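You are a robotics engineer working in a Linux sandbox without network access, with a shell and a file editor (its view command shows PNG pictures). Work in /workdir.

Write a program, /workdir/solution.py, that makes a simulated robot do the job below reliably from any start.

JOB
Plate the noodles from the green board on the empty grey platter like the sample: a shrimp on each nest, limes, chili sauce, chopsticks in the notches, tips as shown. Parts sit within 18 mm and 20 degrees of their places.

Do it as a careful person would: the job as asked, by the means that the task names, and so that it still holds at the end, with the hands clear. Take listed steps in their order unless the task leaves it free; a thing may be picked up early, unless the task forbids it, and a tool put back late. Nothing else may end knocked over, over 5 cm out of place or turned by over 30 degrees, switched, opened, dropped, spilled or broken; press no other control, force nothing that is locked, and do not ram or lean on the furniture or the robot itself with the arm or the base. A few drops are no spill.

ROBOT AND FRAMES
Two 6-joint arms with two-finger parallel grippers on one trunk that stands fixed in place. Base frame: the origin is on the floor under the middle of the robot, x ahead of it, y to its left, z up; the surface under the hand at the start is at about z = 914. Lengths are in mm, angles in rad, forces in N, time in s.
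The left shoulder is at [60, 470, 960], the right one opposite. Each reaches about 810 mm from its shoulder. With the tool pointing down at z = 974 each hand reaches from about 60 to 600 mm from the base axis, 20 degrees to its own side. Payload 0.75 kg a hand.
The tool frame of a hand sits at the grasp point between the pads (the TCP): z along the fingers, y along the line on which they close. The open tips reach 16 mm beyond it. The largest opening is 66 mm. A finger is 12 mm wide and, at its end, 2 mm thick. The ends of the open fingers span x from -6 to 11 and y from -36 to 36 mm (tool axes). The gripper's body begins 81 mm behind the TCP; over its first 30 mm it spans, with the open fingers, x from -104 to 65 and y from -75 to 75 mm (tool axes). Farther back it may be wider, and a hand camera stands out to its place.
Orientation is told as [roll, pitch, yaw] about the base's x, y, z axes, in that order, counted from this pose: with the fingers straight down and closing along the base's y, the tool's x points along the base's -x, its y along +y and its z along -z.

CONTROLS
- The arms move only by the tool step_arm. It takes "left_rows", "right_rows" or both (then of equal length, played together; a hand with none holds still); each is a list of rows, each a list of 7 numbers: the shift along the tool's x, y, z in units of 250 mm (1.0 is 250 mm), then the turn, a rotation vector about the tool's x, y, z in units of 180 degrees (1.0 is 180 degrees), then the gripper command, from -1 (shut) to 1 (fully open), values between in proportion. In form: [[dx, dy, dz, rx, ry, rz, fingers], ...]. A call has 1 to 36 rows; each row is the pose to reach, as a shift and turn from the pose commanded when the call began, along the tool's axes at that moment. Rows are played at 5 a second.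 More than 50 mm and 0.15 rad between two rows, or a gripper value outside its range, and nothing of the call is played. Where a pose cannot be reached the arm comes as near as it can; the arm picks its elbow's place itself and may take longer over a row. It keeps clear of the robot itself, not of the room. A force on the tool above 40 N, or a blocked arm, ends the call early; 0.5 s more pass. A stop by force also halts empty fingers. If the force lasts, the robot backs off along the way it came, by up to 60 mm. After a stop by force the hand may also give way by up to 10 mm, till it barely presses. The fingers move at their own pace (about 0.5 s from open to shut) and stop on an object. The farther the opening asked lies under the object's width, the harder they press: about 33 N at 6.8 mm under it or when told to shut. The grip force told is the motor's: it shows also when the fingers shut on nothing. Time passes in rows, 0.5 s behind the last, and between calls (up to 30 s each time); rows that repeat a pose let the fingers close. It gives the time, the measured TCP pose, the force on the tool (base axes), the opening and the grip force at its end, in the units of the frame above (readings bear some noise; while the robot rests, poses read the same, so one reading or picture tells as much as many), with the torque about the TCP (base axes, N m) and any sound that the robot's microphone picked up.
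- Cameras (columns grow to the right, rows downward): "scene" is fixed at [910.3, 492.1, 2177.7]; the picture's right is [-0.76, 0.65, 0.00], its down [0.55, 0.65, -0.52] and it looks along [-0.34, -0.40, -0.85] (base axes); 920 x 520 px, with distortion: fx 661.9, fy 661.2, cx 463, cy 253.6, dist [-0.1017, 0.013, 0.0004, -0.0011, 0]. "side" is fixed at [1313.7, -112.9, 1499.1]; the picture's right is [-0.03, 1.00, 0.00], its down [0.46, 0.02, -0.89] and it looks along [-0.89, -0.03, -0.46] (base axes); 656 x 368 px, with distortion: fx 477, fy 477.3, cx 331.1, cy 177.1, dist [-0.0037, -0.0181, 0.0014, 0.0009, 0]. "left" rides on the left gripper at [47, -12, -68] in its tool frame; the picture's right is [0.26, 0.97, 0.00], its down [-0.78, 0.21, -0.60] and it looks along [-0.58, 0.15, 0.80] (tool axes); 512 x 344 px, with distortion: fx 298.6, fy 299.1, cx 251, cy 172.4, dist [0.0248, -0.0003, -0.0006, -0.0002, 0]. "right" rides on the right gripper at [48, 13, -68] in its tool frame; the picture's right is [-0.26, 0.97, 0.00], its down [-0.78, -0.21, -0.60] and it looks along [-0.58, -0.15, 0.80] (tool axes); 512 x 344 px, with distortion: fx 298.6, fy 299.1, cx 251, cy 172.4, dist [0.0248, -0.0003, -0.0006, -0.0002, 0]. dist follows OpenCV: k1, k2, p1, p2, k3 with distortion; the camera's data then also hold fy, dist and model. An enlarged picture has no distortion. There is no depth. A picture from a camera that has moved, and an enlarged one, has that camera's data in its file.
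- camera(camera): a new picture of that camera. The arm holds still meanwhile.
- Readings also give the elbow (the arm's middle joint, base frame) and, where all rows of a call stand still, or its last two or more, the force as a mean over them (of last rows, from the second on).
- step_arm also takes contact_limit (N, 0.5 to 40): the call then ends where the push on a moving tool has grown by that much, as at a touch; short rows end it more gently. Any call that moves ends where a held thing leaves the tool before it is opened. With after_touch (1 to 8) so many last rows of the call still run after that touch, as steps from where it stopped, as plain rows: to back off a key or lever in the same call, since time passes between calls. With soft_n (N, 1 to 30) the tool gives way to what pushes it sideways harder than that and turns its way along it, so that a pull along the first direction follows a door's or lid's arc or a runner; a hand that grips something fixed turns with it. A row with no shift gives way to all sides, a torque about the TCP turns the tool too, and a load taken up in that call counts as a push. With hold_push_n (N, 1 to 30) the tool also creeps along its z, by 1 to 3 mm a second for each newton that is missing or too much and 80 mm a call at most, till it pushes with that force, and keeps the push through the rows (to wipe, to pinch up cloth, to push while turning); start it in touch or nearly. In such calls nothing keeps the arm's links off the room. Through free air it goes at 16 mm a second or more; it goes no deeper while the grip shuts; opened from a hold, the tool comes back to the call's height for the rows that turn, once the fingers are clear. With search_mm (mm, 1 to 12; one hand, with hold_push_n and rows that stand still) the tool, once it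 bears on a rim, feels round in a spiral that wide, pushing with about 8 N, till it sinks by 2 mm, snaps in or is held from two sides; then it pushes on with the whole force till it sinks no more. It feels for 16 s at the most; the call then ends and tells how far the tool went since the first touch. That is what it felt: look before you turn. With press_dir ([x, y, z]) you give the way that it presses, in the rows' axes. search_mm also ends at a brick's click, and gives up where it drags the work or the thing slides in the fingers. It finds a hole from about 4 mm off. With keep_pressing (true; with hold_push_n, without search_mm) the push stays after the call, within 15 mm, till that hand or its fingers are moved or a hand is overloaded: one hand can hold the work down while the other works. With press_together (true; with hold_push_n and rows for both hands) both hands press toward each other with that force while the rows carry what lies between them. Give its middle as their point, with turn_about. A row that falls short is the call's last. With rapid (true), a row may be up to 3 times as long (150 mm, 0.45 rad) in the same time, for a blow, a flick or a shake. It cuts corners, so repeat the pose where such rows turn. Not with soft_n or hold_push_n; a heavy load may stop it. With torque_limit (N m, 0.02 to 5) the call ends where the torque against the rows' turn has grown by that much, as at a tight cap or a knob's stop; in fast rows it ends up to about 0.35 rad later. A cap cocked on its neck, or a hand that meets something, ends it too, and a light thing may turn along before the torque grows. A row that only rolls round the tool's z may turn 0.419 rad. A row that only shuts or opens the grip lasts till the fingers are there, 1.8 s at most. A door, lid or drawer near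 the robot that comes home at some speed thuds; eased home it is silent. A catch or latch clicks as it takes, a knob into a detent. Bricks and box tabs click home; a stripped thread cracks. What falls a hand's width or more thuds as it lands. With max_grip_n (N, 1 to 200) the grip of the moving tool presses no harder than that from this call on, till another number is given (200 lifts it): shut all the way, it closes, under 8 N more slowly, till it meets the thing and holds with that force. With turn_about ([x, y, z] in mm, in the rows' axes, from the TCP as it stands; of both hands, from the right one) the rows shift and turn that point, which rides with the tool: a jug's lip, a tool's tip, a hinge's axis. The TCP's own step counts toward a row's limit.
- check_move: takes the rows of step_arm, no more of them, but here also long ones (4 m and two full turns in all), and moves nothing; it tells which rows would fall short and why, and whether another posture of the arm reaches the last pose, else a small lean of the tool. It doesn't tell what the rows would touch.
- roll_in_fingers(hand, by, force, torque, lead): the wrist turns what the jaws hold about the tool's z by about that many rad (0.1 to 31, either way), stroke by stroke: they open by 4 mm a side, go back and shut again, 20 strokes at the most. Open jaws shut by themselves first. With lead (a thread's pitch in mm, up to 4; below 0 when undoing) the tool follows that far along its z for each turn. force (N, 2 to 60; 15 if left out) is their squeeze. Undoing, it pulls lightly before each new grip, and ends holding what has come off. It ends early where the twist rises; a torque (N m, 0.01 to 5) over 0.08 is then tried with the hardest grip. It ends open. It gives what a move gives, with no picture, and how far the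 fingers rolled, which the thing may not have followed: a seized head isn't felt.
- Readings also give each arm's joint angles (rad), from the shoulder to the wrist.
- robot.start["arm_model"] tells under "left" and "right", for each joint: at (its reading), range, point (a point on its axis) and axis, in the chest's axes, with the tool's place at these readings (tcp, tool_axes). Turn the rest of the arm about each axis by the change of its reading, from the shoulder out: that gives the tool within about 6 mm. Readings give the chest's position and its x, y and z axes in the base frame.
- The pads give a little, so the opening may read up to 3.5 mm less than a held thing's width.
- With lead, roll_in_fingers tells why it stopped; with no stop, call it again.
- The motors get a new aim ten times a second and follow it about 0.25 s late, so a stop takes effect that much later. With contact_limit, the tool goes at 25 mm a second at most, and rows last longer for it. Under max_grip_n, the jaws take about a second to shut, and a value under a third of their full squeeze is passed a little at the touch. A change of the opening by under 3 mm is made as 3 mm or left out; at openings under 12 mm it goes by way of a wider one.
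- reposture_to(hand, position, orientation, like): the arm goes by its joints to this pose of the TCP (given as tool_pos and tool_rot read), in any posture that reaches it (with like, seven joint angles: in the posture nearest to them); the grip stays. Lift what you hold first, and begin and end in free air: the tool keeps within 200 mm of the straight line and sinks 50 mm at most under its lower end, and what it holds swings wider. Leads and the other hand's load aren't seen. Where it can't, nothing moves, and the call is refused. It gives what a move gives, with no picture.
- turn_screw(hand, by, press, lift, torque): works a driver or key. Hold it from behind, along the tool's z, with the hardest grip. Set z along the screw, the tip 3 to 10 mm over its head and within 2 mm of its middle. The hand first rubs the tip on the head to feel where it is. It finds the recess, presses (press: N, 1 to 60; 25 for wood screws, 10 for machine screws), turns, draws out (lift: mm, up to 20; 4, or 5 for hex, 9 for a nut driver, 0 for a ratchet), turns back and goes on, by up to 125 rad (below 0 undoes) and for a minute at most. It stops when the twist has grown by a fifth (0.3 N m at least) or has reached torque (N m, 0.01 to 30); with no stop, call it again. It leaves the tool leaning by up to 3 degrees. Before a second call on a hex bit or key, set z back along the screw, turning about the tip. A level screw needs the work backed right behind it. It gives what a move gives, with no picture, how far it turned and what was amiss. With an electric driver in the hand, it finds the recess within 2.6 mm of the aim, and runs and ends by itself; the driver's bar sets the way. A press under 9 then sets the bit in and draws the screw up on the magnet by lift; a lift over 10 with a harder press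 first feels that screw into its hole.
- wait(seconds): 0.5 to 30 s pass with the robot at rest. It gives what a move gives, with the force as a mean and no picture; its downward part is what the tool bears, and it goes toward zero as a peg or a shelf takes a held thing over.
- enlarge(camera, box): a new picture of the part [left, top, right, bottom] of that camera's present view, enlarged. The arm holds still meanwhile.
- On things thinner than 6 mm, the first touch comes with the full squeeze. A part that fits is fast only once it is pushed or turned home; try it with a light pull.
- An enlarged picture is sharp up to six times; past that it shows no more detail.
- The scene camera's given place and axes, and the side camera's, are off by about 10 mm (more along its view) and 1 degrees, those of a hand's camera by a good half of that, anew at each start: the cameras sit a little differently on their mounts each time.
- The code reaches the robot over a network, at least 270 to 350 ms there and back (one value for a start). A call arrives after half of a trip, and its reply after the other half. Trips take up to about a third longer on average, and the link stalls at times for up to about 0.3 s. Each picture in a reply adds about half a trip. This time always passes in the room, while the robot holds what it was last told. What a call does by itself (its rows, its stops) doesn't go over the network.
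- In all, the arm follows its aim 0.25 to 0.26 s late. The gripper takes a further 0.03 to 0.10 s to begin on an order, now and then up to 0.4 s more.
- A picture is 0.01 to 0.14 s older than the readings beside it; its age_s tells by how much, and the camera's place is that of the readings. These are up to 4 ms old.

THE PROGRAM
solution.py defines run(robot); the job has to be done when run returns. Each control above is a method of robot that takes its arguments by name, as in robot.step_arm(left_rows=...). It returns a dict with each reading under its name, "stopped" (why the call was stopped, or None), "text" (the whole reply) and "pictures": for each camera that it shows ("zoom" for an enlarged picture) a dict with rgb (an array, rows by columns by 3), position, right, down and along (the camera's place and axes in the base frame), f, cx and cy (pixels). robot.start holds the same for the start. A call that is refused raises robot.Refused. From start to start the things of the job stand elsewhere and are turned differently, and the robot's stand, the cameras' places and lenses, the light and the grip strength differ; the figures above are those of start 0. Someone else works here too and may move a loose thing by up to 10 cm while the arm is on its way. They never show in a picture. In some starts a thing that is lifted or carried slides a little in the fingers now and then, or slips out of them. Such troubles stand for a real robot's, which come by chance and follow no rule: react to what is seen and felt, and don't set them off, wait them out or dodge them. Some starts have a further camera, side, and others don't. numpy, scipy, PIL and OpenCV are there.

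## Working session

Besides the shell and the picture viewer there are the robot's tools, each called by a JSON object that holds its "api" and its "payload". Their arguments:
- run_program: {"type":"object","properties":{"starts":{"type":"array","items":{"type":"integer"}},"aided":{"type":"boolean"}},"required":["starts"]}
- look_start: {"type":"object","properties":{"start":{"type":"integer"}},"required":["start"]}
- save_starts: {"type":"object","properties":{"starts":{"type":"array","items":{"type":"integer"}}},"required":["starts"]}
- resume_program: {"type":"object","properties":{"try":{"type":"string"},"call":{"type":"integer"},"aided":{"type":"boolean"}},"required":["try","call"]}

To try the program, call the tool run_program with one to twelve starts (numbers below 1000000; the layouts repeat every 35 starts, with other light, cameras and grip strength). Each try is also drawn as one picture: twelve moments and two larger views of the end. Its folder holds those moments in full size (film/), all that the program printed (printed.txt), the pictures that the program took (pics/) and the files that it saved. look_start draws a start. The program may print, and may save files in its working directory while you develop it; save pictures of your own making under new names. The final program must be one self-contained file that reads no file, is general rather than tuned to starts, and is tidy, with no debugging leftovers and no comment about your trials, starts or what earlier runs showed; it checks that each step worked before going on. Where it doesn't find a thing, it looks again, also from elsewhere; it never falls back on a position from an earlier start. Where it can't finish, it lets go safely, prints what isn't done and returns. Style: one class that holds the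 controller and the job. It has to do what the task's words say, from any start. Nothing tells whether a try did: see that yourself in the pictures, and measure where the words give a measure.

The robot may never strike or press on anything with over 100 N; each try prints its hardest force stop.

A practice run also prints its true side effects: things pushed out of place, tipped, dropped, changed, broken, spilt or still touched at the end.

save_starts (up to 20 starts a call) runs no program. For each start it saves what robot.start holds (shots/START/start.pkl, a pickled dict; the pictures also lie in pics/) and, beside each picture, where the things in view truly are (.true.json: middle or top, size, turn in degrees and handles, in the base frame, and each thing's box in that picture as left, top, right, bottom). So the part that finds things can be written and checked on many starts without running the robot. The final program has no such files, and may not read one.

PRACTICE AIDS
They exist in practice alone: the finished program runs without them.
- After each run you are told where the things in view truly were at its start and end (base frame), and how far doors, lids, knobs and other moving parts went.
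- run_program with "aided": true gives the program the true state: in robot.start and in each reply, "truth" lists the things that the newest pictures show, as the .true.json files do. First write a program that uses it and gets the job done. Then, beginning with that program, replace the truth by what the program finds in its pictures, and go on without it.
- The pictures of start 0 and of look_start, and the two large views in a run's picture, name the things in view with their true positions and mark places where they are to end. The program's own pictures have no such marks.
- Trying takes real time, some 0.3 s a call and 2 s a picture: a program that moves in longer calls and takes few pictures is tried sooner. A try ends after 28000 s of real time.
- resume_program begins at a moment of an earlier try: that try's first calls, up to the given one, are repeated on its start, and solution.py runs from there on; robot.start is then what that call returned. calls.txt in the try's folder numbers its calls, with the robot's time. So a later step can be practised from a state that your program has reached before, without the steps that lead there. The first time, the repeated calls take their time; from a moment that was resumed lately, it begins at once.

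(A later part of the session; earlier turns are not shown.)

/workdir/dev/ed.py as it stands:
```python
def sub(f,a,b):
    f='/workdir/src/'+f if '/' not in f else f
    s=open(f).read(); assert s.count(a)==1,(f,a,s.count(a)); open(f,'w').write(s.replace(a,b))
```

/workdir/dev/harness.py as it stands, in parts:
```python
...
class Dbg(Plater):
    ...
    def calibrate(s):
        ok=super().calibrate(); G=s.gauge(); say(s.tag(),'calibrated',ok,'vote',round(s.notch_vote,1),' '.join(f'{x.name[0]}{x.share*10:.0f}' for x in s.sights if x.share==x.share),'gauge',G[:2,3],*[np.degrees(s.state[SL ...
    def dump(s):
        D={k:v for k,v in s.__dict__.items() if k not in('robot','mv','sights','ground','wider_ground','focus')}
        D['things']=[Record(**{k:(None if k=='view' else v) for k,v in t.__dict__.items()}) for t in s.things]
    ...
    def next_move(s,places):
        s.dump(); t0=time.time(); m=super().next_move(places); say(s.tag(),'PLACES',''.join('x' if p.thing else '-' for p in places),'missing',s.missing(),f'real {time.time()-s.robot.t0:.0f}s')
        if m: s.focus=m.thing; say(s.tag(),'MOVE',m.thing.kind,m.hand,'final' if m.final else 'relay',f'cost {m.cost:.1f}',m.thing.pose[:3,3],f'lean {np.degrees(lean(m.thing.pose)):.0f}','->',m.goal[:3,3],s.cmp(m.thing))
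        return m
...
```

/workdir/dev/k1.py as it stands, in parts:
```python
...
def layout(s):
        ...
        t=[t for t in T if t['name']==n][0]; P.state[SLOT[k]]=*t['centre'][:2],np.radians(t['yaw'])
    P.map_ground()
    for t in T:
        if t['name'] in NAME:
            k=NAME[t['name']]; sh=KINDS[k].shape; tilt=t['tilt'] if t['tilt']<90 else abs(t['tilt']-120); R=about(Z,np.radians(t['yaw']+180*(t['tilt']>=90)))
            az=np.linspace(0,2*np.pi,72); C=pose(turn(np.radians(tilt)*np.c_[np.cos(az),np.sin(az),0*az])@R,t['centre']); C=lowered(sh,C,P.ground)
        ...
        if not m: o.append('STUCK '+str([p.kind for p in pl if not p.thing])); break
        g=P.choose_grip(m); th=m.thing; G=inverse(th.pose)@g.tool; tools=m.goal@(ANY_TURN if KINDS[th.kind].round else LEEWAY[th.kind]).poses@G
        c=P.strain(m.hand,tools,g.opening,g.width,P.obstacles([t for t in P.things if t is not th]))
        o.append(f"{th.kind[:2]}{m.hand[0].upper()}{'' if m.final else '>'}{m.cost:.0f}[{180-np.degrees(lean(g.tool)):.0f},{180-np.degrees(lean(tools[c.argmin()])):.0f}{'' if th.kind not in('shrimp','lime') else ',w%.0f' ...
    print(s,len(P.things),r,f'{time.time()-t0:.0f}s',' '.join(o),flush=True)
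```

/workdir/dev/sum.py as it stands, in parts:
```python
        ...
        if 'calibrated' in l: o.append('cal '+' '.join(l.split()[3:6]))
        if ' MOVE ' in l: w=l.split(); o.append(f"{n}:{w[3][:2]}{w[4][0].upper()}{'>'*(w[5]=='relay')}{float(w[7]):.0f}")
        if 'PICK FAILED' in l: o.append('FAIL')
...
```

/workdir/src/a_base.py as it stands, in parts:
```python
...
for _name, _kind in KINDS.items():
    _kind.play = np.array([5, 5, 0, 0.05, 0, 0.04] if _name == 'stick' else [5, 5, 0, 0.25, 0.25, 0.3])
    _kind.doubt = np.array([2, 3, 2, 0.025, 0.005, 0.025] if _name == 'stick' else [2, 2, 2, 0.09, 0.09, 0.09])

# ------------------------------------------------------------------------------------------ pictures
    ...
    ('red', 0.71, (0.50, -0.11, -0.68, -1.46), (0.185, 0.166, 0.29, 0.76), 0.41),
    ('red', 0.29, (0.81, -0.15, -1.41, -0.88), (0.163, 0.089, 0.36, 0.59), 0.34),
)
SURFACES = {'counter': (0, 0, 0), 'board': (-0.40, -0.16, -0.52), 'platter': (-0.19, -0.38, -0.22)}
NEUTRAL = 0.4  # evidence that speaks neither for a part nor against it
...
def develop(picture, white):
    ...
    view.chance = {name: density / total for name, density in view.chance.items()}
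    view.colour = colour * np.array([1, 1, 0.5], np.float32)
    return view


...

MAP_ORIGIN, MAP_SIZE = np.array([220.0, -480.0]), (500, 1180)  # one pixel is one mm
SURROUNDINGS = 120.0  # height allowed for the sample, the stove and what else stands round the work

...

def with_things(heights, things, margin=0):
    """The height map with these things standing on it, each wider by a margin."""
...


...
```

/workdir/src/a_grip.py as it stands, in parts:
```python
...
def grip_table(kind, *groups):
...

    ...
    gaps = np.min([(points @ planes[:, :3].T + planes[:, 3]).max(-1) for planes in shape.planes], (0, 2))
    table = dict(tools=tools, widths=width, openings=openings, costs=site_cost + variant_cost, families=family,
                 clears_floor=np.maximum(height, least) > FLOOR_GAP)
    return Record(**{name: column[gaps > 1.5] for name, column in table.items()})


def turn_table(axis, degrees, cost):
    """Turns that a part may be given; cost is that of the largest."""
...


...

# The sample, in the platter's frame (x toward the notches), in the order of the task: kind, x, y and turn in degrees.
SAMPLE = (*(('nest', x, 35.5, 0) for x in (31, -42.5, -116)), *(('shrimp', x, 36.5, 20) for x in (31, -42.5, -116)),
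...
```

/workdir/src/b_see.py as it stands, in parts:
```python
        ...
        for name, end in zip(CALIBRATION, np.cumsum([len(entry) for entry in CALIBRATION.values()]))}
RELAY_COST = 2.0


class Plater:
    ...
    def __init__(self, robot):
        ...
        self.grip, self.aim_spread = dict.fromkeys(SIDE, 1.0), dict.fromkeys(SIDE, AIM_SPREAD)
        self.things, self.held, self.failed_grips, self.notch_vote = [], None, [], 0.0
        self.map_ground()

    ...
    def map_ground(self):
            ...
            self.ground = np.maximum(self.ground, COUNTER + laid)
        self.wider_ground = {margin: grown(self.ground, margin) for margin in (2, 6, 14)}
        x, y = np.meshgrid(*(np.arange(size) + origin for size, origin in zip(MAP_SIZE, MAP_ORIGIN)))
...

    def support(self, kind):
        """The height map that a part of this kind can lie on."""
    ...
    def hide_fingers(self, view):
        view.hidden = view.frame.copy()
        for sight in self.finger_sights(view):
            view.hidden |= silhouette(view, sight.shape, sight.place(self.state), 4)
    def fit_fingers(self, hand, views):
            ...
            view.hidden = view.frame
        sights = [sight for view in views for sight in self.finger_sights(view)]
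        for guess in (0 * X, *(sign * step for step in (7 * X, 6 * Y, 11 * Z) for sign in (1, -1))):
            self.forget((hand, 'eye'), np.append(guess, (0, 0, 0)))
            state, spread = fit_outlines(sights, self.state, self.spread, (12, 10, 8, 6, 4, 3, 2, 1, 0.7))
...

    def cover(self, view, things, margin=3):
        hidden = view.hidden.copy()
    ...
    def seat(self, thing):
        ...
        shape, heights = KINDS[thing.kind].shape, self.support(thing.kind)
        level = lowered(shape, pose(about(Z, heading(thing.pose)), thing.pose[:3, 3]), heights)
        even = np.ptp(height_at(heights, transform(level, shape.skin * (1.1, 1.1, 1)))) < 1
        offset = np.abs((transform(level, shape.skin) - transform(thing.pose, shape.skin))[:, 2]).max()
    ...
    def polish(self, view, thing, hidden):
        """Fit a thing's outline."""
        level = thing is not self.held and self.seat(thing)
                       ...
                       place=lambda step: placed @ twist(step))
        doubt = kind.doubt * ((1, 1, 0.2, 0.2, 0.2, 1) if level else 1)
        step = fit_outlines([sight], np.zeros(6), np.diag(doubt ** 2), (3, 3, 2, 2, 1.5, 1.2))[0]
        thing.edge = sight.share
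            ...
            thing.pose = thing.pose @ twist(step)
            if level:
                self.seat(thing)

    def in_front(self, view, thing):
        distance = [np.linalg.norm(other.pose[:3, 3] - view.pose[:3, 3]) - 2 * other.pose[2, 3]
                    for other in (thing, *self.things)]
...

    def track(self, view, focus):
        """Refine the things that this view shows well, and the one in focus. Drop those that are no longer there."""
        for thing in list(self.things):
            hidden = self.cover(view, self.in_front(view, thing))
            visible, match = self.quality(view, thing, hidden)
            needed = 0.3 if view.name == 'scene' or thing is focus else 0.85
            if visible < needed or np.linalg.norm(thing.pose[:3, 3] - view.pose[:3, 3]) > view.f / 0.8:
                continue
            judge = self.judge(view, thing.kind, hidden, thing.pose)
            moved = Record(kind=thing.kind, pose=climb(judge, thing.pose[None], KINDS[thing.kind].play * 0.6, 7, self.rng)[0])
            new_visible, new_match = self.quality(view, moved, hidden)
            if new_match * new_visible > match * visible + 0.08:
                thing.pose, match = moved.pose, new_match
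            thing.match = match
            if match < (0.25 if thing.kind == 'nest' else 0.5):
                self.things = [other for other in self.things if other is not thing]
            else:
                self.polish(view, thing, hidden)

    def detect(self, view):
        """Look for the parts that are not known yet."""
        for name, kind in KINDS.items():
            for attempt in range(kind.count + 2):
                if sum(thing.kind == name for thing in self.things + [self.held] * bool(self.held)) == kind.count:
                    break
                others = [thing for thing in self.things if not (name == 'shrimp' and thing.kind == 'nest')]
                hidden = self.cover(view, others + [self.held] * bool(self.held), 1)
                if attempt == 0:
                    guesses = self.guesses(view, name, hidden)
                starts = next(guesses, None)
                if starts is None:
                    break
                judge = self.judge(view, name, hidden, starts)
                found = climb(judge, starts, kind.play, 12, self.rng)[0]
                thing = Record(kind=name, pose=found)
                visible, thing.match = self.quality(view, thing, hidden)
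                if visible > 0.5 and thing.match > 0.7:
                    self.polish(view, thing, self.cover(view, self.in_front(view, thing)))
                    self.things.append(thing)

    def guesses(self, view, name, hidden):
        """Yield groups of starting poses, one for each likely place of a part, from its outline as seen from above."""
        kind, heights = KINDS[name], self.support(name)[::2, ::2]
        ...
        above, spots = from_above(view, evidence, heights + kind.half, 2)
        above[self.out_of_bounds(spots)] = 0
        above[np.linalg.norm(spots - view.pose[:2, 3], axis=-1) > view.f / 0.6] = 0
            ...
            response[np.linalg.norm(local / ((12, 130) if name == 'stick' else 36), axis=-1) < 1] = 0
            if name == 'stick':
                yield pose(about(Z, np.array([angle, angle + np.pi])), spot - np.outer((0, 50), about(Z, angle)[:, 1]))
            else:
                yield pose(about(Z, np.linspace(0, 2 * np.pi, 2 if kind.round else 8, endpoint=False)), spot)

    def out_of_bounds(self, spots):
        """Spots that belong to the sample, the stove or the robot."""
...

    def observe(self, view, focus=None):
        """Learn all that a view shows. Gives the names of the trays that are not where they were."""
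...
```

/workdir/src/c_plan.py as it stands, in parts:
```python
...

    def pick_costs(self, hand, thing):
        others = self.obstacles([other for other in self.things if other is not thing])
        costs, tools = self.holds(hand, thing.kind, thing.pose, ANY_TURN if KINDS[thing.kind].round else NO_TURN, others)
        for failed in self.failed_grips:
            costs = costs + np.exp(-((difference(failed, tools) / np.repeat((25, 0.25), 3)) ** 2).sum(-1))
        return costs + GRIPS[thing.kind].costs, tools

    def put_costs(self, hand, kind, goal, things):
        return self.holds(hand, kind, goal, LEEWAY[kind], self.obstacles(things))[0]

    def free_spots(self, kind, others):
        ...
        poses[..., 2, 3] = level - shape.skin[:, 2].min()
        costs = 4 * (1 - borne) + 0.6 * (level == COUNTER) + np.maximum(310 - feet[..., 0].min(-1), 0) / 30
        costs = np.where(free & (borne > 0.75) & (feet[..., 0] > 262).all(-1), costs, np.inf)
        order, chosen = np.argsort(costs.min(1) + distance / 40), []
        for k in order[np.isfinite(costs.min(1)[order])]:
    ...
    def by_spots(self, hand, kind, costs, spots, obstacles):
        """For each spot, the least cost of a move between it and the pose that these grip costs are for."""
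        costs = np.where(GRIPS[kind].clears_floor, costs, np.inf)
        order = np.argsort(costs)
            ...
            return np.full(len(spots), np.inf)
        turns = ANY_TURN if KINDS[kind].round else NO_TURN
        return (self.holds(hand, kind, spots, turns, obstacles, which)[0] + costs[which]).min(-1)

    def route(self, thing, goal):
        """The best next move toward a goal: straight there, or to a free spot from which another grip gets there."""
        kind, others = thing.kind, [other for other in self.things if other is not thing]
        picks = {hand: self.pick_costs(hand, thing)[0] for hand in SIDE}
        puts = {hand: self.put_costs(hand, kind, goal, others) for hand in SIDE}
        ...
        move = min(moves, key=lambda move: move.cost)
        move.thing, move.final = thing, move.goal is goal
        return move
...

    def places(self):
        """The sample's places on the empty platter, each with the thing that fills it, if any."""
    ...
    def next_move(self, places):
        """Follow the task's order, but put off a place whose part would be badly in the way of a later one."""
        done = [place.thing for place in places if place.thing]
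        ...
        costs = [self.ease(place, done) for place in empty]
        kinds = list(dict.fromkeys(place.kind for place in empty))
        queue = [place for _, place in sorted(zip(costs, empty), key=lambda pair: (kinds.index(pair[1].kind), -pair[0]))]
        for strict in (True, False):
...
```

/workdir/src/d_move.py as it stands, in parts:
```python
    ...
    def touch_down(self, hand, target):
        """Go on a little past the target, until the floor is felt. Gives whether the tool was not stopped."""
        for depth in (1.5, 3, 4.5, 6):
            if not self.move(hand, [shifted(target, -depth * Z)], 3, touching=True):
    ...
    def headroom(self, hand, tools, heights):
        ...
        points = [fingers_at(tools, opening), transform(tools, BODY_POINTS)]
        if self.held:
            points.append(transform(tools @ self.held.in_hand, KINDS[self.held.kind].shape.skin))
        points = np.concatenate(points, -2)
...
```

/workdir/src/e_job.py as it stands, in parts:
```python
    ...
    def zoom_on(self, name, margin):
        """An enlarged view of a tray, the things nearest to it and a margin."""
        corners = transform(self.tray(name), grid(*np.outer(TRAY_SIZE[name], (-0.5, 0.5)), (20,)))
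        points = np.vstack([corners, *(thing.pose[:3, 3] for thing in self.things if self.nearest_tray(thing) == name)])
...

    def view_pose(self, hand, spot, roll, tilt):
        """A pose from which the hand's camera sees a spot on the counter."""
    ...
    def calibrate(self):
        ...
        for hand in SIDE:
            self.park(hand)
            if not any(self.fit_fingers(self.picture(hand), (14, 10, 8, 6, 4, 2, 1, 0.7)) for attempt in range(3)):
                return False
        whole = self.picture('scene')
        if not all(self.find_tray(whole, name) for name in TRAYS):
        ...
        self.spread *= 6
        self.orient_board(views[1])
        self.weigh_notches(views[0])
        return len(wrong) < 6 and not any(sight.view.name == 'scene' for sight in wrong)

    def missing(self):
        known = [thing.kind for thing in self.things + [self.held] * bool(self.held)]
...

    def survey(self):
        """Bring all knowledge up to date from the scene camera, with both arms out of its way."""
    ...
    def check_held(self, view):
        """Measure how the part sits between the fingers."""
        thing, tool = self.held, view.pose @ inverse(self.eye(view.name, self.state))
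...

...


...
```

View /workdir/pics/a.png

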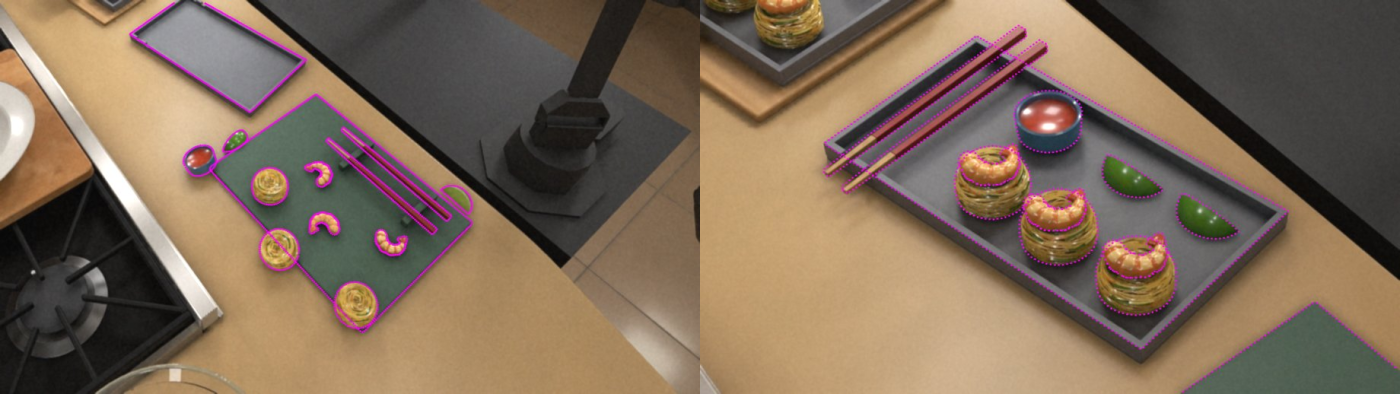

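```bash
cd /workdir/dev; cp -r ../src ../src_v1
cat > e.py <<'E'
from ed import sub
import re
def between(f,a,b,new):
    f='/workdir/src/'+f; s=open(f).read(); i=s.index(a); j=s.index(b,i) if b else len(s); open(f,'w').write(s[:i]+new+s[j:])
# ---- base
sub('a_base.py','''    _kind.play = np.array([5, 5, 0, 0.05, 0, 0.04] if _name == 'stick' else [5, 5, 0, 0.25, 0.25, 0.3])
    _kind.doubt = np.array([2, 3, 2, 0.025, 0.005, 0.025] if _name == 'stick' else [2, 2, 2, 0.09, 0.09, 0.09])
''','''    _spin = 0.001 if _kind.round else 1
    _kind.play = np.array([5, 5, 0, 0.05, 0, 0.04] if _name == 'stick' else [5, 5, 0, 0.25, 0.25, 0.3 * _spin])
    _kind.doubt = np.array([2, 3, 2, 0.025, 0.005, 0.025] if _name == 'stick' else [2, 2, 2, 0.09, 0.09, 0.09 * _spin])
''')
sub('a_base.py','''    ('red', 0.29, (0.81, -0.15, -1.41, -0.88), (0.163, 0.089, 0.36, 0.59), 0.34),
''','''    ('red', 0.29, (0.81, -0.15, -1.41, -0.88), (0.163, 0.089, 0.36, 0.59), 0.34),
    ('red', 0.12, (0.18, -0.32, -0.15, -3.20), (0.130, 0.045, 0.35, 1.00), 0.40),
''')
sub('a_base.py',"MAP_ORIGIN, MAP_SIZE = np.array([220.0, -480.0]), (500, 1180)  # one pixel is one mm\n",
"MAP_ORIGIN, MAP_SIZE = np.array([200.0, -480.0]), (600, 1180)  # one pixel is one mm\nCOUNTER_DEPTH = 425.0  # from the front edge to the stove\n")
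sub('a_base.py','''def with_things(heights''','''def levelled(shape, frame, heights):
    """The pose in which a shape lies level on the ground, at this place and heading."""
    return lowered(shape, pose(about(Z, heading(frame)), frame[:3, 3]), heights)


def with_things(heights''')
sub('a_base.py','''    view.colour = colour * np.array([1, 1, 0.5], np.float32)
''','''    view.colour, view.black = colour * np.array([1, 1, 0.5], np.float32), logs.max(-1) < 3
''')
# ---- grips
between('a_grip.py','def turn_table','# The sample, in','''def leeway(kind, yaws=(0,), rolls=(0,), drops=(0,)):
    """How far from its resting pose a part may be let go: turned about its z, rolled about its y, and raised."""
    yaw, roll, drop = grid(yaws, rolls, drops).T
    skin, turns = KINDS[kind].shape.skin, pose(about(Z, np.radians(yaw)) @ about(Y, np.radians(roll)))
    rise = skin[:, 2].min() - transform(turns, skin)[..., 2].min(-1)
    costs = (0 if KINDS[kind].round else yaw / 9) ** 2 + (roll / (25 if kind == 'stick' else 12)) ** 2 + drop / 5
    return Record(poses=shifted(turns, np.outer(rise + drop, Z)), costs=costs)


TILTS = np.arange(-48, 49, 8)
GRIPS = {
    'nest': grip_table('nest', ([(0, 0, -2, 0, 57, 0)], TILTS, [(7, 3, 0, 0), (3, 3, 0, 0.6)])),
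    'dish': grip_table('dish', ([(0, 0, 1, 0, 51.5, 0)], TILTS, [(7, 3, 0, 0), (3, 3, 0, 0.6)])),
    # A slippery wedge holds only at its very bottom. On level ground the tips have to touch the ground: across
    # it, with the finger at its skin a little lower, or from end to end. Where it overhangs they go under it.
    'lime': grip_table(
        'lime',
        *(([(np.interp(tilt, (-10, 0, 8, 16, 24), (8.5, 8, 4, 1, -0.5)), 1, -15, 0, 21.5, max(tilt - 16, 0) / 14)], [tilt],
           [(0, 1.3, -8, 0)]) for tilt in TILTS),
        ([(0, -1, -15, 90, 52, 0.2)], TILTS[TILTS <= 0], [(0, 1.3, 0, 0)]),
        ([(0, -1.5, -15, 90, 52, 1)], [8], [(0, 1.3, 0, 0)]),
        ([(0, -9, -15, 90, 52, 1)], TILTS[TILTS >= 32], [(0, 1.3, 0, 0)]),
        ([(x, 0, -20, 0, 23, 0.2 + abs(x) / 30) for x in (-11, -6, 0, 6, 11)] + [(0, -3, -20, 90, 52, 0.4)], TILTS,
         [(0, -4, 0, 0), (0, -2.5, 0, 0.6)])),
    'shrimp': grip_table('shrimp', ([(1, 2.8, 1, 88, 44, 0), (1, -0.6, 1, 101, 44, 0.1), (3.5, 6, 1, 73, 41, 0.5),
                                     (-1.7, 3.2, 1, 117, 43, 0.3)], TILTS,
                                    [(7, 2, 0, 0), (7, 3.5, 0, 1), (7, 1.3, -4, 1.5), (7, 1.3, 4, 1.5)])),
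    'stick': grip_table('stick', ([(0, y, 0, 90, 7.4, cost) for y, cost in ((-10, 0), (-35, 0.5), (15, 0.5), (-55, 1.5))],
                                  TILTS, [(5, -9, 0, 0), (2, -9, 0, 0.2), (2, 1.3, 0, 0.5)])),
}
GRIP_FORCE = {'nest': 4, 'shrimp': 4.5, 'lime': 12, 'dish': 12, 'stick': 25}
AS_IT_LIES = {name: leeway(name, range(-180, 180, 12) if kind.round else (0,)) for name, kind in KINDS.items()}
FOR_A_WHILE = {**AS_IT_LIES, 'lime': leeway('lime', drops=(0, 5.5))}
LEEWAY = {**AS_IT_LIES, 'shrimp': leeway('shrimp', (-7, 0, 7), (-22, -11, 0, 11, 22)),
          'lime': leeway('lime', (-7, 0, 7), drops=(0, 5.5)), 'stick': leeway('stick', rolls=range(-30, 31, 10))}

''')
sub('a_grip.py','''    table = dict(tools=tools, widths=width, openings=openings, costs=site_cost + variant_cost, families=family,
                 clears_floor=np.maximum(height, least) > FLOOR_GAP)
''','''    table = dict(tools=tools, widths=width, openings=openings, costs=site_cost + variant_cost, families=family,
                 heights=np.maximum(height, least))
''')
# ---- seeing
sub('b_see.py','RELAY_COST = 2.0\n','RELAY_COST, SHOVE_COST = 2.0, 7.0\n')
sub('b_see.py','''        self.things, self.held, self.failed_grips, self.notch_vote = [], None, [], 0.0
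''','''        self.things, self.held, self.failed_grips, self.tries = [], None, [], dict.fromkeys(KINDS, 0)
        self.front_edge, self.notch_vote = (0, 0, 230), 0.0
''')
between('b_see.py','''        self.wider_ground = {margin''','    def support','''        x, y = np.meshgrid(*(np.arange(size, dtype=np.float32) + origin for size, origin in zip(MAP_SIZE, MAP_ORIGIN)))
        inland = x - np.polyval(self.front_edge, y)
        sample = transform(self.tray('platter'), TRAYS['platter'].pieces[0])[:, 1].min() - 15
        vacant = np.minimum(COUNTER_DEPTH - inland, y - sample)
        self.room = np.minimum(inland, vacant).astype(np.float32)
        self.wider_ground = {margin: grown(self.ground, margin) for margin in (2, 6, 14)}
        self.wider_ground[14][vacant < -20] = COUNTER + SURROUNDINGS

''')
sub('b_see.py','''        view.hidden = view.frame.copy()
        for sight''','''        view.hidden = view.frame | (cv2.dilate(view.black.view(np.uint8), np.ones((7, 7), np.uint8)) > 0)
        for sight''')
sub('b_see.py','''        for guess in (0 * X, *(sign * step for step in (7 * X, 6 * Y, 11 * Z) for sign in (1, -1))):
''','''        for guess in grid((-8, 0, 8), (-4, 4), (-9, 9)):
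''')
sub('b_see.py','''    def cover(self''','''    def find_front_edge(self, view):
        """Find the gentle curve along which the bright counter begins."""
        curves, y = grid(np.arange(4) * 1e-4, np.arange(-0.21, 0.13, 0.015), np.arange(210, 350, 3)), np.arange(-300, 550, 20)
        points = np.stack(np.broadcast_arrays(curves @ np.vander(y, 3).T, y, COUNTER), -1)
        bright = np.clip(1.3 + 4 * view.colour[..., 2], 0, 1)
        inside, outside = (lookup(bright, project(view, transform(inverse(view.pose), points + step * X))) for step in (4, -4))
        self.front_edge = curves[(inside - outside).mean(1).argmax()]
        self.map_ground()

    def cover(self''')
sub('b_see.py','''        level = lowered(shape, pose(about(Z, heading(thing.pose)), thing.pose[:3, 3]), heights)
''','''        level = levelled(shape, thing.pose, heights)
''')
sub('b_see.py','''        doubt = kind.doubt * ((1, 1, 0.2, 0.2, 0.2, 1) if level else 1)
''','''        doubt = kind.doubt * ((1, 1, 0.2, 0.2, 0.2, 1) if level else (1, 1, 0.3, 0.6, 0.6, 1) if thing is self.held else 1)
''')
sub('b_see.py','''        """Fit a thing's outline."""''','''        """Fit a thing's outline. Gives the share of it that was found."""''')
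sub('b_see.py','''            if level:
                self.seat(thing)

''','''            if level:
                self.seat(thing)
        return np.nan_to_num(sight.share)

''')
between('b_see.py','    def track(self','    def guesses','''    def track(self, view, focus):
        """Refine the thing in focus. Follow other things that have clearly moved, and drop those that are gone."""
        for thing in list(self.things):
            hidden, before = self.cover(view, self.in_front(view, thing)), thing.pose
            visible, match = self.quality(view, thing, hidden)
            distance = np.linalg.norm(before[:3, 3] - view.pose[:3, 3])
            shown = visible > (0.3 if view.name == 'scene' else 0.85) and self.quality(view, thing, view.hidden)[0] > 0.97
            if not (visible > 0.12 if thing is focus else shown) or distance > view.f / 0.8:
                continue
            judge = self.judge(view, thing.kind, hidden, before)
            moved = Record(kind=thing.kind, pose=climb(judge, before[None], KINDS[thing.kind].play * 0.6, 7, self.rng)[0])
            new_visible, new_match = self.quality(view, moved, hidden)
            if new_match * new_visible > (match + 0.08) * visible:
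                thing.pose, match = moved.pose, new_match
            thing.match = match
            if match < (0.25 if thing.kind == 'nest' else 0.5):
                self.things = self.others(thing)
                continue
            self.polish(view, thing, hidden)
            old, new = project(view, transform(inverse(view.pose) @ np.array([before, thing.pose]), KINDS[thing.kind].shape.skin))
            if thing is not focus and np.linalg.norm(new - old, axis=1).max() * distance / view.f < 3.5:
                thing.pose = before

    def detect(self, view):
        """Look for the parts that are not known yet."""
        for name in self.missing():
            guesses = None
            for attempt in range(KINDS[name].count + 2):
                others = [thing for thing in self.things if not (name == 'shrimp' and thing.kind == 'nest')]
                hidden, found = self.cover(view, others + [self.held] * bool(self.held), 1), []
                guesses = guesses or self.guesses(view, name, hidden)
                for starts in next(guesses, ()) if name in self.missing() else ():
                    judge = self.judge(view, name, hidden, starts)
                    thing = Record(kind=name, pose=climb(judge, starts, KINDS[name].play, 12, self.rng)[0])
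                    visible, thing.match = self.quality(view, thing, hidden)
                    if visible > 0.5 and thing.match > 0.7 and self.quality(view, thing, view.frame)[0] > 0.85:
                        edge = self.polish(view, thing, self.cover(view, self.in_front(view, thing)))
                        found += [(thing.match + edge, thing)] * bool(edge > 0.25)
                if found:
                    self.things.append(max(found, key=lambda pair: pair[0])[1])

''')
sub('b_see.py','''        """Yield groups of starting poses, one for each likely place of a part, from its outline as seen from above."""''',
'''        """For each likely place of a part, as seen from above, yield groups of starting poses."""''')
sub('b_see.py',"above[self.out_of_bounds(spots)] = 0","above[self.room[::2, ::2] < -10] = 0")
between('b_see.py','''            if name == 'stick':
                yield''','    def observe','''            if name == 'stick':
                yield pose(about(Z, np.array([angle, angle + np.pi])), spot - np.outer((0, 50), about(Z, angle)[:, 1]))[:, None]
            else:
                yield pose(about(Z, np.linspace(0, 2 * np.pi, 2 if kind.round else 8, endpoint=False)), spot)[None]

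''')
sub('b_see.py','''    def support(self''','''    def others(self, thing):
        return [other for other in self.things if other is not thing]

    def knows(self, thing):
        return any(other is thing for other in self.things)

    def missing(self):
        known = [thing.kind for thing in self.things + [self.held] * bool(self.held)]
        return [name for name, kind in KINDS.items() if known.count(name) < kind.count]

    def support(self''')
between('e_job.py','    def missing(self)','    def survey','')
# ---- planning
between('c_plan.py','    def pick_costs','    def put_costs','''    def pick_costs(self, hand, thing):
        grips = GRIPS[thing.kind]
        costs, tools = self.holds(hand, thing.kind, thing.pose, AS_IT_LIES[thing.kind], self.obstacles(self.others(thing)))
        for failed in self.failed_grips:
            costs = costs + np.exp(-((difference(failed, tools) / np.repeat((25, 0.25), 3)) ** 2).sum(-1))
        if thing.kind == 'lime' and lean(thing.pose) > 0.1:
            costs = costs + 2 * SHOVE_COST * (grips.heights > 0)
        return costs + grips.costs, tools

''')
sub('c_plan.py','''        costs = 4 * (1 - borne) + 0.6 * (level == COUNTER) + np.maximum(310 - feet[..., 0].min(-1), 0) / 30
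        costs = np.where(free & (borne > 0.75) & (feet[..., 0] > 262).all(-1), costs, np.inf)
''','''        room = height_at(self.room, feet).min(-1)
        costs = 4 * (1 - borne) + 0.6 * (level == COUNTER) + np.maximum(60 - room, 0) / 20
        costs = np.where(free & (borne > 0.75) & (room > (15 if kind == 'stick' else 35)), costs, np.inf)
''')
sub('c_plan.py',"np.argsort(costs.min(1) + distance / 40), []","np.argsort(costs.min(1) + distance / 30), []")
sub('c_plan.py',"costs = np.where(GRIPS[kind].clears_floor, costs, np.inf)","costs = np.where((GRIPS[kind].heights > FLOOR_GAP) | (kind == 'lime'), costs, np.inf)")
sub('c_plan.py','''        turns = ANY_TURN if KINDS[kind].round else NO_TURN
        return (self.holds(hand, kind, spots, turns, obstacles''','''        return (self.holds(hand, kind, spots, FOR_A_WHILE[kind], obstacles''')
sub('c_plan.py','''        kind, others = thing.kind, [other for other in self.things if other is not thing]
''','''        kind, others = thing.kind, self.others(thing)
''')
between('c_plan.py','''        move.thing, move.final = thing''','    def places','''        move.thing, move.final, move.path = thing, move.goal is goal, None
        if kind in ('lime', 'shrimp') and (np.isinf(move.cost) or min(costs.min() for costs in picks.values()) > SHOVE_COST):
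            return self.plan_shove(thing) or move
        return move

    def plan_shove(self, thing):
        """A push with the inside of a finger that takes a thing onto level, open ground, and never up a step. Or None."""
        middle, others = thing.pose[:3, 3], self.others(thing)
        skin, obstacles = KINDS[thing.kind].shape.skin @ thing.pose[:3, :3].T, self.obstacles(others)
        crowd, level, moves = with_things(self.ground, others, 5), height_at(self.ground, middle + skin).max(), []
        tilts, flips = np.radians(grid(TILTS[::2], (0, 180))).T
        for angle, length in product(np.radians(range(0, 360, 15)), (25, 35, 45, 60)):
            way = about(Z, angle) @ Y
            end, swept = middle + length * way, middle + skin + np.linspace(8, length, 8)[:, None, None] * way
            uneven = [np.ptp(height_at(crowd, end + scale * skin)) > 1 for scale in (1.15, 1.5, 1.9)]
            room = height_at(self.room, end[None])[0]
            if uneven[0] or room < 30 or height_at(crowd, swept).max() > level:
                continue
            back, front = (skin @ way).min(), (skin @ way).max()
            opening = min(front - back + 14, OPEN)
            steps = np.linspace((front + back) / 2, back + length + opening / 2, 10)
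            axes = about(Z, angle) @ about(Y, tilts) @ DOWN @ about(Z, flips)
            tools = pose(axes[:, None], middle + np.outer(steps, way)) @ pose(position=-TIP)
            fingers = fingers_at(tools, opening)
            tools = shifted(tools, ((height_at(self.wider_ground[6], fingers) - fingers[..., 2]).max(-1) + 2.5)[..., None] * Z)
            remote = min(np.linalg.norm((end - shoulder(hand))[:2]) for hand in SIDE)
            cost = SHOVE_COST + length / 40 + 0.6 * sum(uneven) + max(remote - 560, 0) / 25 + max(60 - room, 0) / 15
            for hand in SIDE:
                costs = self.strain(hand, tools, opening, opening, obstacles).max(-1)
                moves.append(Record(cost=cost + costs.min(), hand=hand, thing=thing, path=tools[costs.argmin()], opening=opening))
        return min((move for move in moves if np.isfinite(move.cost)), key=lambda move: move.cost, default=None)

    def choose_grip(self, move, near=None):
        """The best grip for a move, if possible close to a tool pose that was chosen before. None if it is a bad one."""
        thing = move.thing
        costs, tools = self.pick_costs(move.hand, thing)
        costs = costs + self.put_costs(move.hand, thing.kind, move.goal, self.others(thing))
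        if near is not None:
            costs = costs + np.minimum(2 * np.linalg.norm(difference(near, tools)[:, 3:], axis=1), 1)
        k, grips = costs.argmin(), GRIPS[thing.kind]
        return Record(tool=tools[k], width=grips.widths[k], opening=grips.openings[k]) if costs[k] < move.cost + 5 else None

''')
sub('c_plan.py','''        """Follow the task's order, but put off a place whose part would be badly in the way of a later one."""''',
'''        """Follow the task's order, but put off a part that keeps failing or would be badly in the way of a later one."""''')
sub('c_plan.py','''        kinds = list(dict.fromkeys(place.kind for place in empty))
''','''        kinds = sorted(KINDS, key=lambda name: self.tries[name] // (7 * KINDS[name].count))
''')
sub('c_plan.py','''[other for other in self.things if other is not thing])
        return (height_at(heights, points) <''','''self.others(thing))
        return (height_at(heights, points) <''')
# ---- job
between('e_job.py','        corners = transform(self.tray(name), grid(*np.outer','    def view_pose','''        points = np.vstack([transform(self.tray(name), grid(*np.outer(TRAY_SIZE[name], (-0.5, 0.5)), (20,))),
                            *(transform(thing.pose, 0.7 * KINDS[thing.kind].shape.skin)
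                              for thing in self.things if self.nearest_tray(thing) == name)])
        return self.picture('scene', (points[:, None] + margin * np.array([X, -X, Y, -Y])).reshape(-1, 3))

''')
sub('e_job.py','''            if not any(self.fit_fingers(self.picture(hand), (14, 10, 8, 6, 4, 2, 1, 0.7)) for attempt in range(3)):
                return False
''','')
sub('e_job.py','''            self.park(hand)
        wrong = self.fit_trays(views, (25, 25, 20,''','''            self.park(hand)
            if not self.fit_fingers(hand, views[-7:]):
                return False
        wrong = self.fit_trays(views, (35, 30, 25, 25, 20,''')
sub('e_job.py','''        self.orient_board(views[1])
''','''        whole.pose = self.camera(whole, self.state)
        self.find_front_edge(whole)
        self.orient_board(views[1])
''')
sub('b_see.py','''        sights = [sight for view in views for sight in self.finger_sights(view)]
        for guess''','''        sights = [sight for view in views[::2] for sight in self.finger_sights(view)]
        for guess''')
sub('e_job.py','''        if self.held:
            self.check_held(view)''','''        if self.held and self.held.kind != 'stick':
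            self.check_held(view)''')
sub('e_job.py','''        """Measure how the part sits between the fingers."""''','''        """Measure how the part sits between the fingers. (A chopstick is squared up by them.)"""''')
sub('e_job.py',"change * (1, 1, 1, 20, 20, 20)","change * (1, 1, 4, 30, 30, 20)")
sub('e_job.py',"+ (0, 0, 5, 0, 0, 0)","+ (0, 0, 3, 0, 0, 0)")
sub('e_job.py',"if any(other is thing for other in self.things) else None","if self.knows(thing) else None")
sub('e_job.py','''                    self.things = [other for other in self.things if other is not thing]
                    self.held, thing.origin, thing.in_hand = thing, start, inverse(start) @ thing.pose
''','''                    self.things, self.held = self.others(thing), thing
                    thing.origin, thing.in_hand = start, inverse(grip.tool) @ thing.pose
                    thing.in_hand[[0, 2], 3] = (inverse(start) @ thing.pose)[[0, 2], 3]
''')
sub('e_job.py','''    def let_go(self''','''    def shove(self, move):
        """Push a thing along a planned path, if a close look finds it where it was taken to be."""
        hand, thing, before = move.hand, move.thing, move.thing.pose
        self.grip[hand] = 2 * move.opening / OPEN - 1
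        if self.travel(hand, move.path[0] @ pose(position=-48 * Z)):
            self.look(hand, thing)
            if self.knows(thing) and np.linalg.norm(difference(before, thing.pose) * (1, 1, 1, 12, 12, 12)) < 6:
                if self.move(hand, [move.path[0] @ pose(position=-36 * Z)], 8) and self.settle(hand, move.path[0], 6):
                    self.move(hand, move.path[1:], 5, touching=True)
                    self.move(hand, [move.path[-2]], 5, touching=True)
                self.things = self.others(thing)
                self.let_go(hand, move.opening)

    def let_go(self''')
sub('e_job.py','''            thing.pose = self.tool(hand) @ thing.in_hand
            self.seat(thing)
''','''            thing.pose = levelled(KINDS[thing.kind].shape, self.tool(hand) @ thing.in_hand, self.support(thing.kind))
''')
sub('e_job.py',"for attempt in range(45):","for attempt in range(80):")
sub('e_job.py','''                self.search()
            elif self.pick(move):
''','''                self.search()
                continue
            self.tries[move.thing.kind] += 1
            if move.path is not None:
                self.shove(move)
            elif self.pick(move):
''')
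sub('d_move.py',"for depth in (1.5, 3, 4.5, 6):","for depth in range(1, 8):")
sub('/workdir/dev/harness.py',"""m.hand,'final' if m.final else 'relay',f'cost {m.cost:.1f}',m.thing.pose[:3,3],f'lean {np.degrees(lean(m.thing.pose)):.0f}','->',m.goal[:3,3]""",
"""m.hand,'shove' if m.path is not None else 'final' if m.final else 'relay',f'cost {m.cost:.1f}',m.thing.pose[:3,3],f'lean {np.degrees(lean(m.thing.pose)):.0f}','->',(m.goal if m.path is None else m.path[-1])[:3,3]""")
sub('/workdir/dev/harness.py',"'ground','wider_ground','focus')","'ground','wider_ground','focus','room','fits')")
sub('/workdir/dev/harness.py',"'gauge',G[:2,3],","'gauge',G[:2,3],'edge',np.polyval(s.front_edge,[-300,100,500]),")
sub('/workdir/dev/sum.py',"{'>'*(w[5]=='relay')}","{'>'*(w[5]=='relay')}{'~'*(w[5]=='shove')}")
s=open('k1.py').read()
s=s.replace("    P.map_ground()\n","    P.front_edge=(1e-4,-.02,min(P.state[SLOT['board']][0]-190,305)); P.map_ground()\n")
s=s.replace("R=about(Z,np.radians(t['yaw']+180*(t['tilt']>=90)))","R=about(Z,np.radians(t['yaw']+180*(t['tilt']>=90)))")
s=s.replace("        g=P.choose_grip(m);","""        if m.path is not None:
            th=m.thing; d=(m.path[-1]-m.path[0])[:3,3]*(1,1,0); d*=1-7/np.linalg.norm(d); th.pose=levelled(KINDS[th.kind].shape,shifted(th.pose,d),P.ground); o.append(f'{th.kind[:2]}{m.hand[0].upper()}~{m.cost:.0f}{d[:2].round()}t{180-np.degrees(lean(m.path[0])):.0f}'); continue
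        g=P.choose_grip(m);""").replace("(ANY_TURN if KINDS[th.kind].round else LEEWAY[th.kind]).poses","LEEWAY[th.kind].poses").replace("P.obstacles([t for t in P.things if t is not th]))","P.obstacles([t for t in P.things if t is not th]))+LEEWAY[th.kind].costs")
s=s.replace("""o.append(f"{th.kind[:2]}{m.hand""","""o+=(th.kind in('lime',) or m.cost>5.5)*[f"{th.kind[:2]}{m.hand""").replace("""%g.width}]"); th.pose""","""%g.width}]"]; th.pose""")
open('k1.py','w').write(s)
E
python e.py; ./mk.sh; (python k1.py 0 1 2 3 4 5 6 7 9 10 11 12 13 14 15 17 > o0.txt 2>&1 &  python k1.py 18 20 21 22 23 24 25 26 27 28 29 30 31 33 34 > o1.txt 2>&1; wait); cat o0.txt o1.txt
```

```text
import 1.2339274883270264 {'nest': 52, 'dish': 52, 'lime': 360, 'shrimp': 416, 'stick': 312}
Traceback (most recent call last):
  File "/workdir/dev/k1.py", line 37, in <module>
    o+=(th.kind in('lime',) or m.cost>5.5)*[f"{th.kind[:2]}{m.hand[0].upper()}{'' if m.final else '>'}{m.cost:.0f}[{180-np.degrees(lean(g.tool)):.0f},{180-np.degrees(lean(tools[c.argmin()])):.0f}{'' if th.kind not in('shrimp','lime') else ',w%.0f'%g.width}]"]; th.pose=m.goal
       ~~~~~~~~~~~~~~~~~~~~~~~~~~~~~~~~~~~^~~~~~~~~~~~~~~~~~~~~~~~~~~~~~~~~~~~~~~~~~~~~~~~~~~~~~~~~~~~~~~~~~~~~~~~~~~~~~~~~~~~~~~~~~~~~~~~~~~~~~~~~~~~~~~~~~~~~~~~~~~~~~~~~~~~~~~~~~~~~~~~~~~~~~~~~~~~~~~~~~~~~~~~~~~~~~~~~~~~~~~~~~~~~~~~~~~~~~~~~~~~~~~~~~~~~~~~~
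TypeError: can't multiply sequence by non-int of type 'numpy.bool'
import 1.2358379364013672 {'nest': 52, 'dish': 52, 'lime': 360, 'shrimp': 416, 'stick': 312}
Traceback (most recent call last):
  File "/workdir/dev/k1.py", line 37, in <module>
    o+=(th.kind in('lime',) or m.cost>5.5)*[f"{th.kind[:2]}{m.hand[0].upper()}{'' if m.final else '>'}{m.cost:.0f}[{180-np.degrees(lean(g.tool)):.0f},{180-np.degrees(lean(tools[c.argmin()])):.0f}{'' if th.kind not in('shrimp','lime') else ',w%.0f'%g.width}]"]; th.pose=m.goal
       ~~~~~~~~~~~~~~~~~~~~~~~~~~~~~~~~~~~^~~~~~~~~~~~~~~~~~~~~~~~~~~~~~~~~~~~~~~~~~~~~~~~~~~~~~~~~~~~~~~~~~~~~~~~~~~~~~~~~~~~~~~~~~~~~~~~~~~~~~~~~~~~~~~~~~~~~~~~~~~~~~~~~~~~~~~~~~~~~~~~~~~~~~~~~~~~~~~~~~~~~~~~~~~~~~~~~~~~~~~~~~~~~~~~~~~~~~~~~~~~~~~~~~~~~~~~~
TypeError: can't multiply sequence by non-int of type 'numpy.bool'
```

```bash
cd /workdir; ls; wc -l src/*; cat dev/mk.sh; cat solution.py
```

```text
dev
pics
runs
shots
solution.py
src
src_v1
start0
  493 src/a_base.py
   91 src/a_grip.py
  375 src/b_see.py
  185 src/c_plan.py
  144 src/d_move.py
  224 src/e_job.py
 1512 total
#!/bin/bash
cd /workdir/src; cat $(ls [a-z]_*.py) > ../dev/sol.py
import sys; sys.path.insert(0,'/workdir/dev')
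from x5 import run
```

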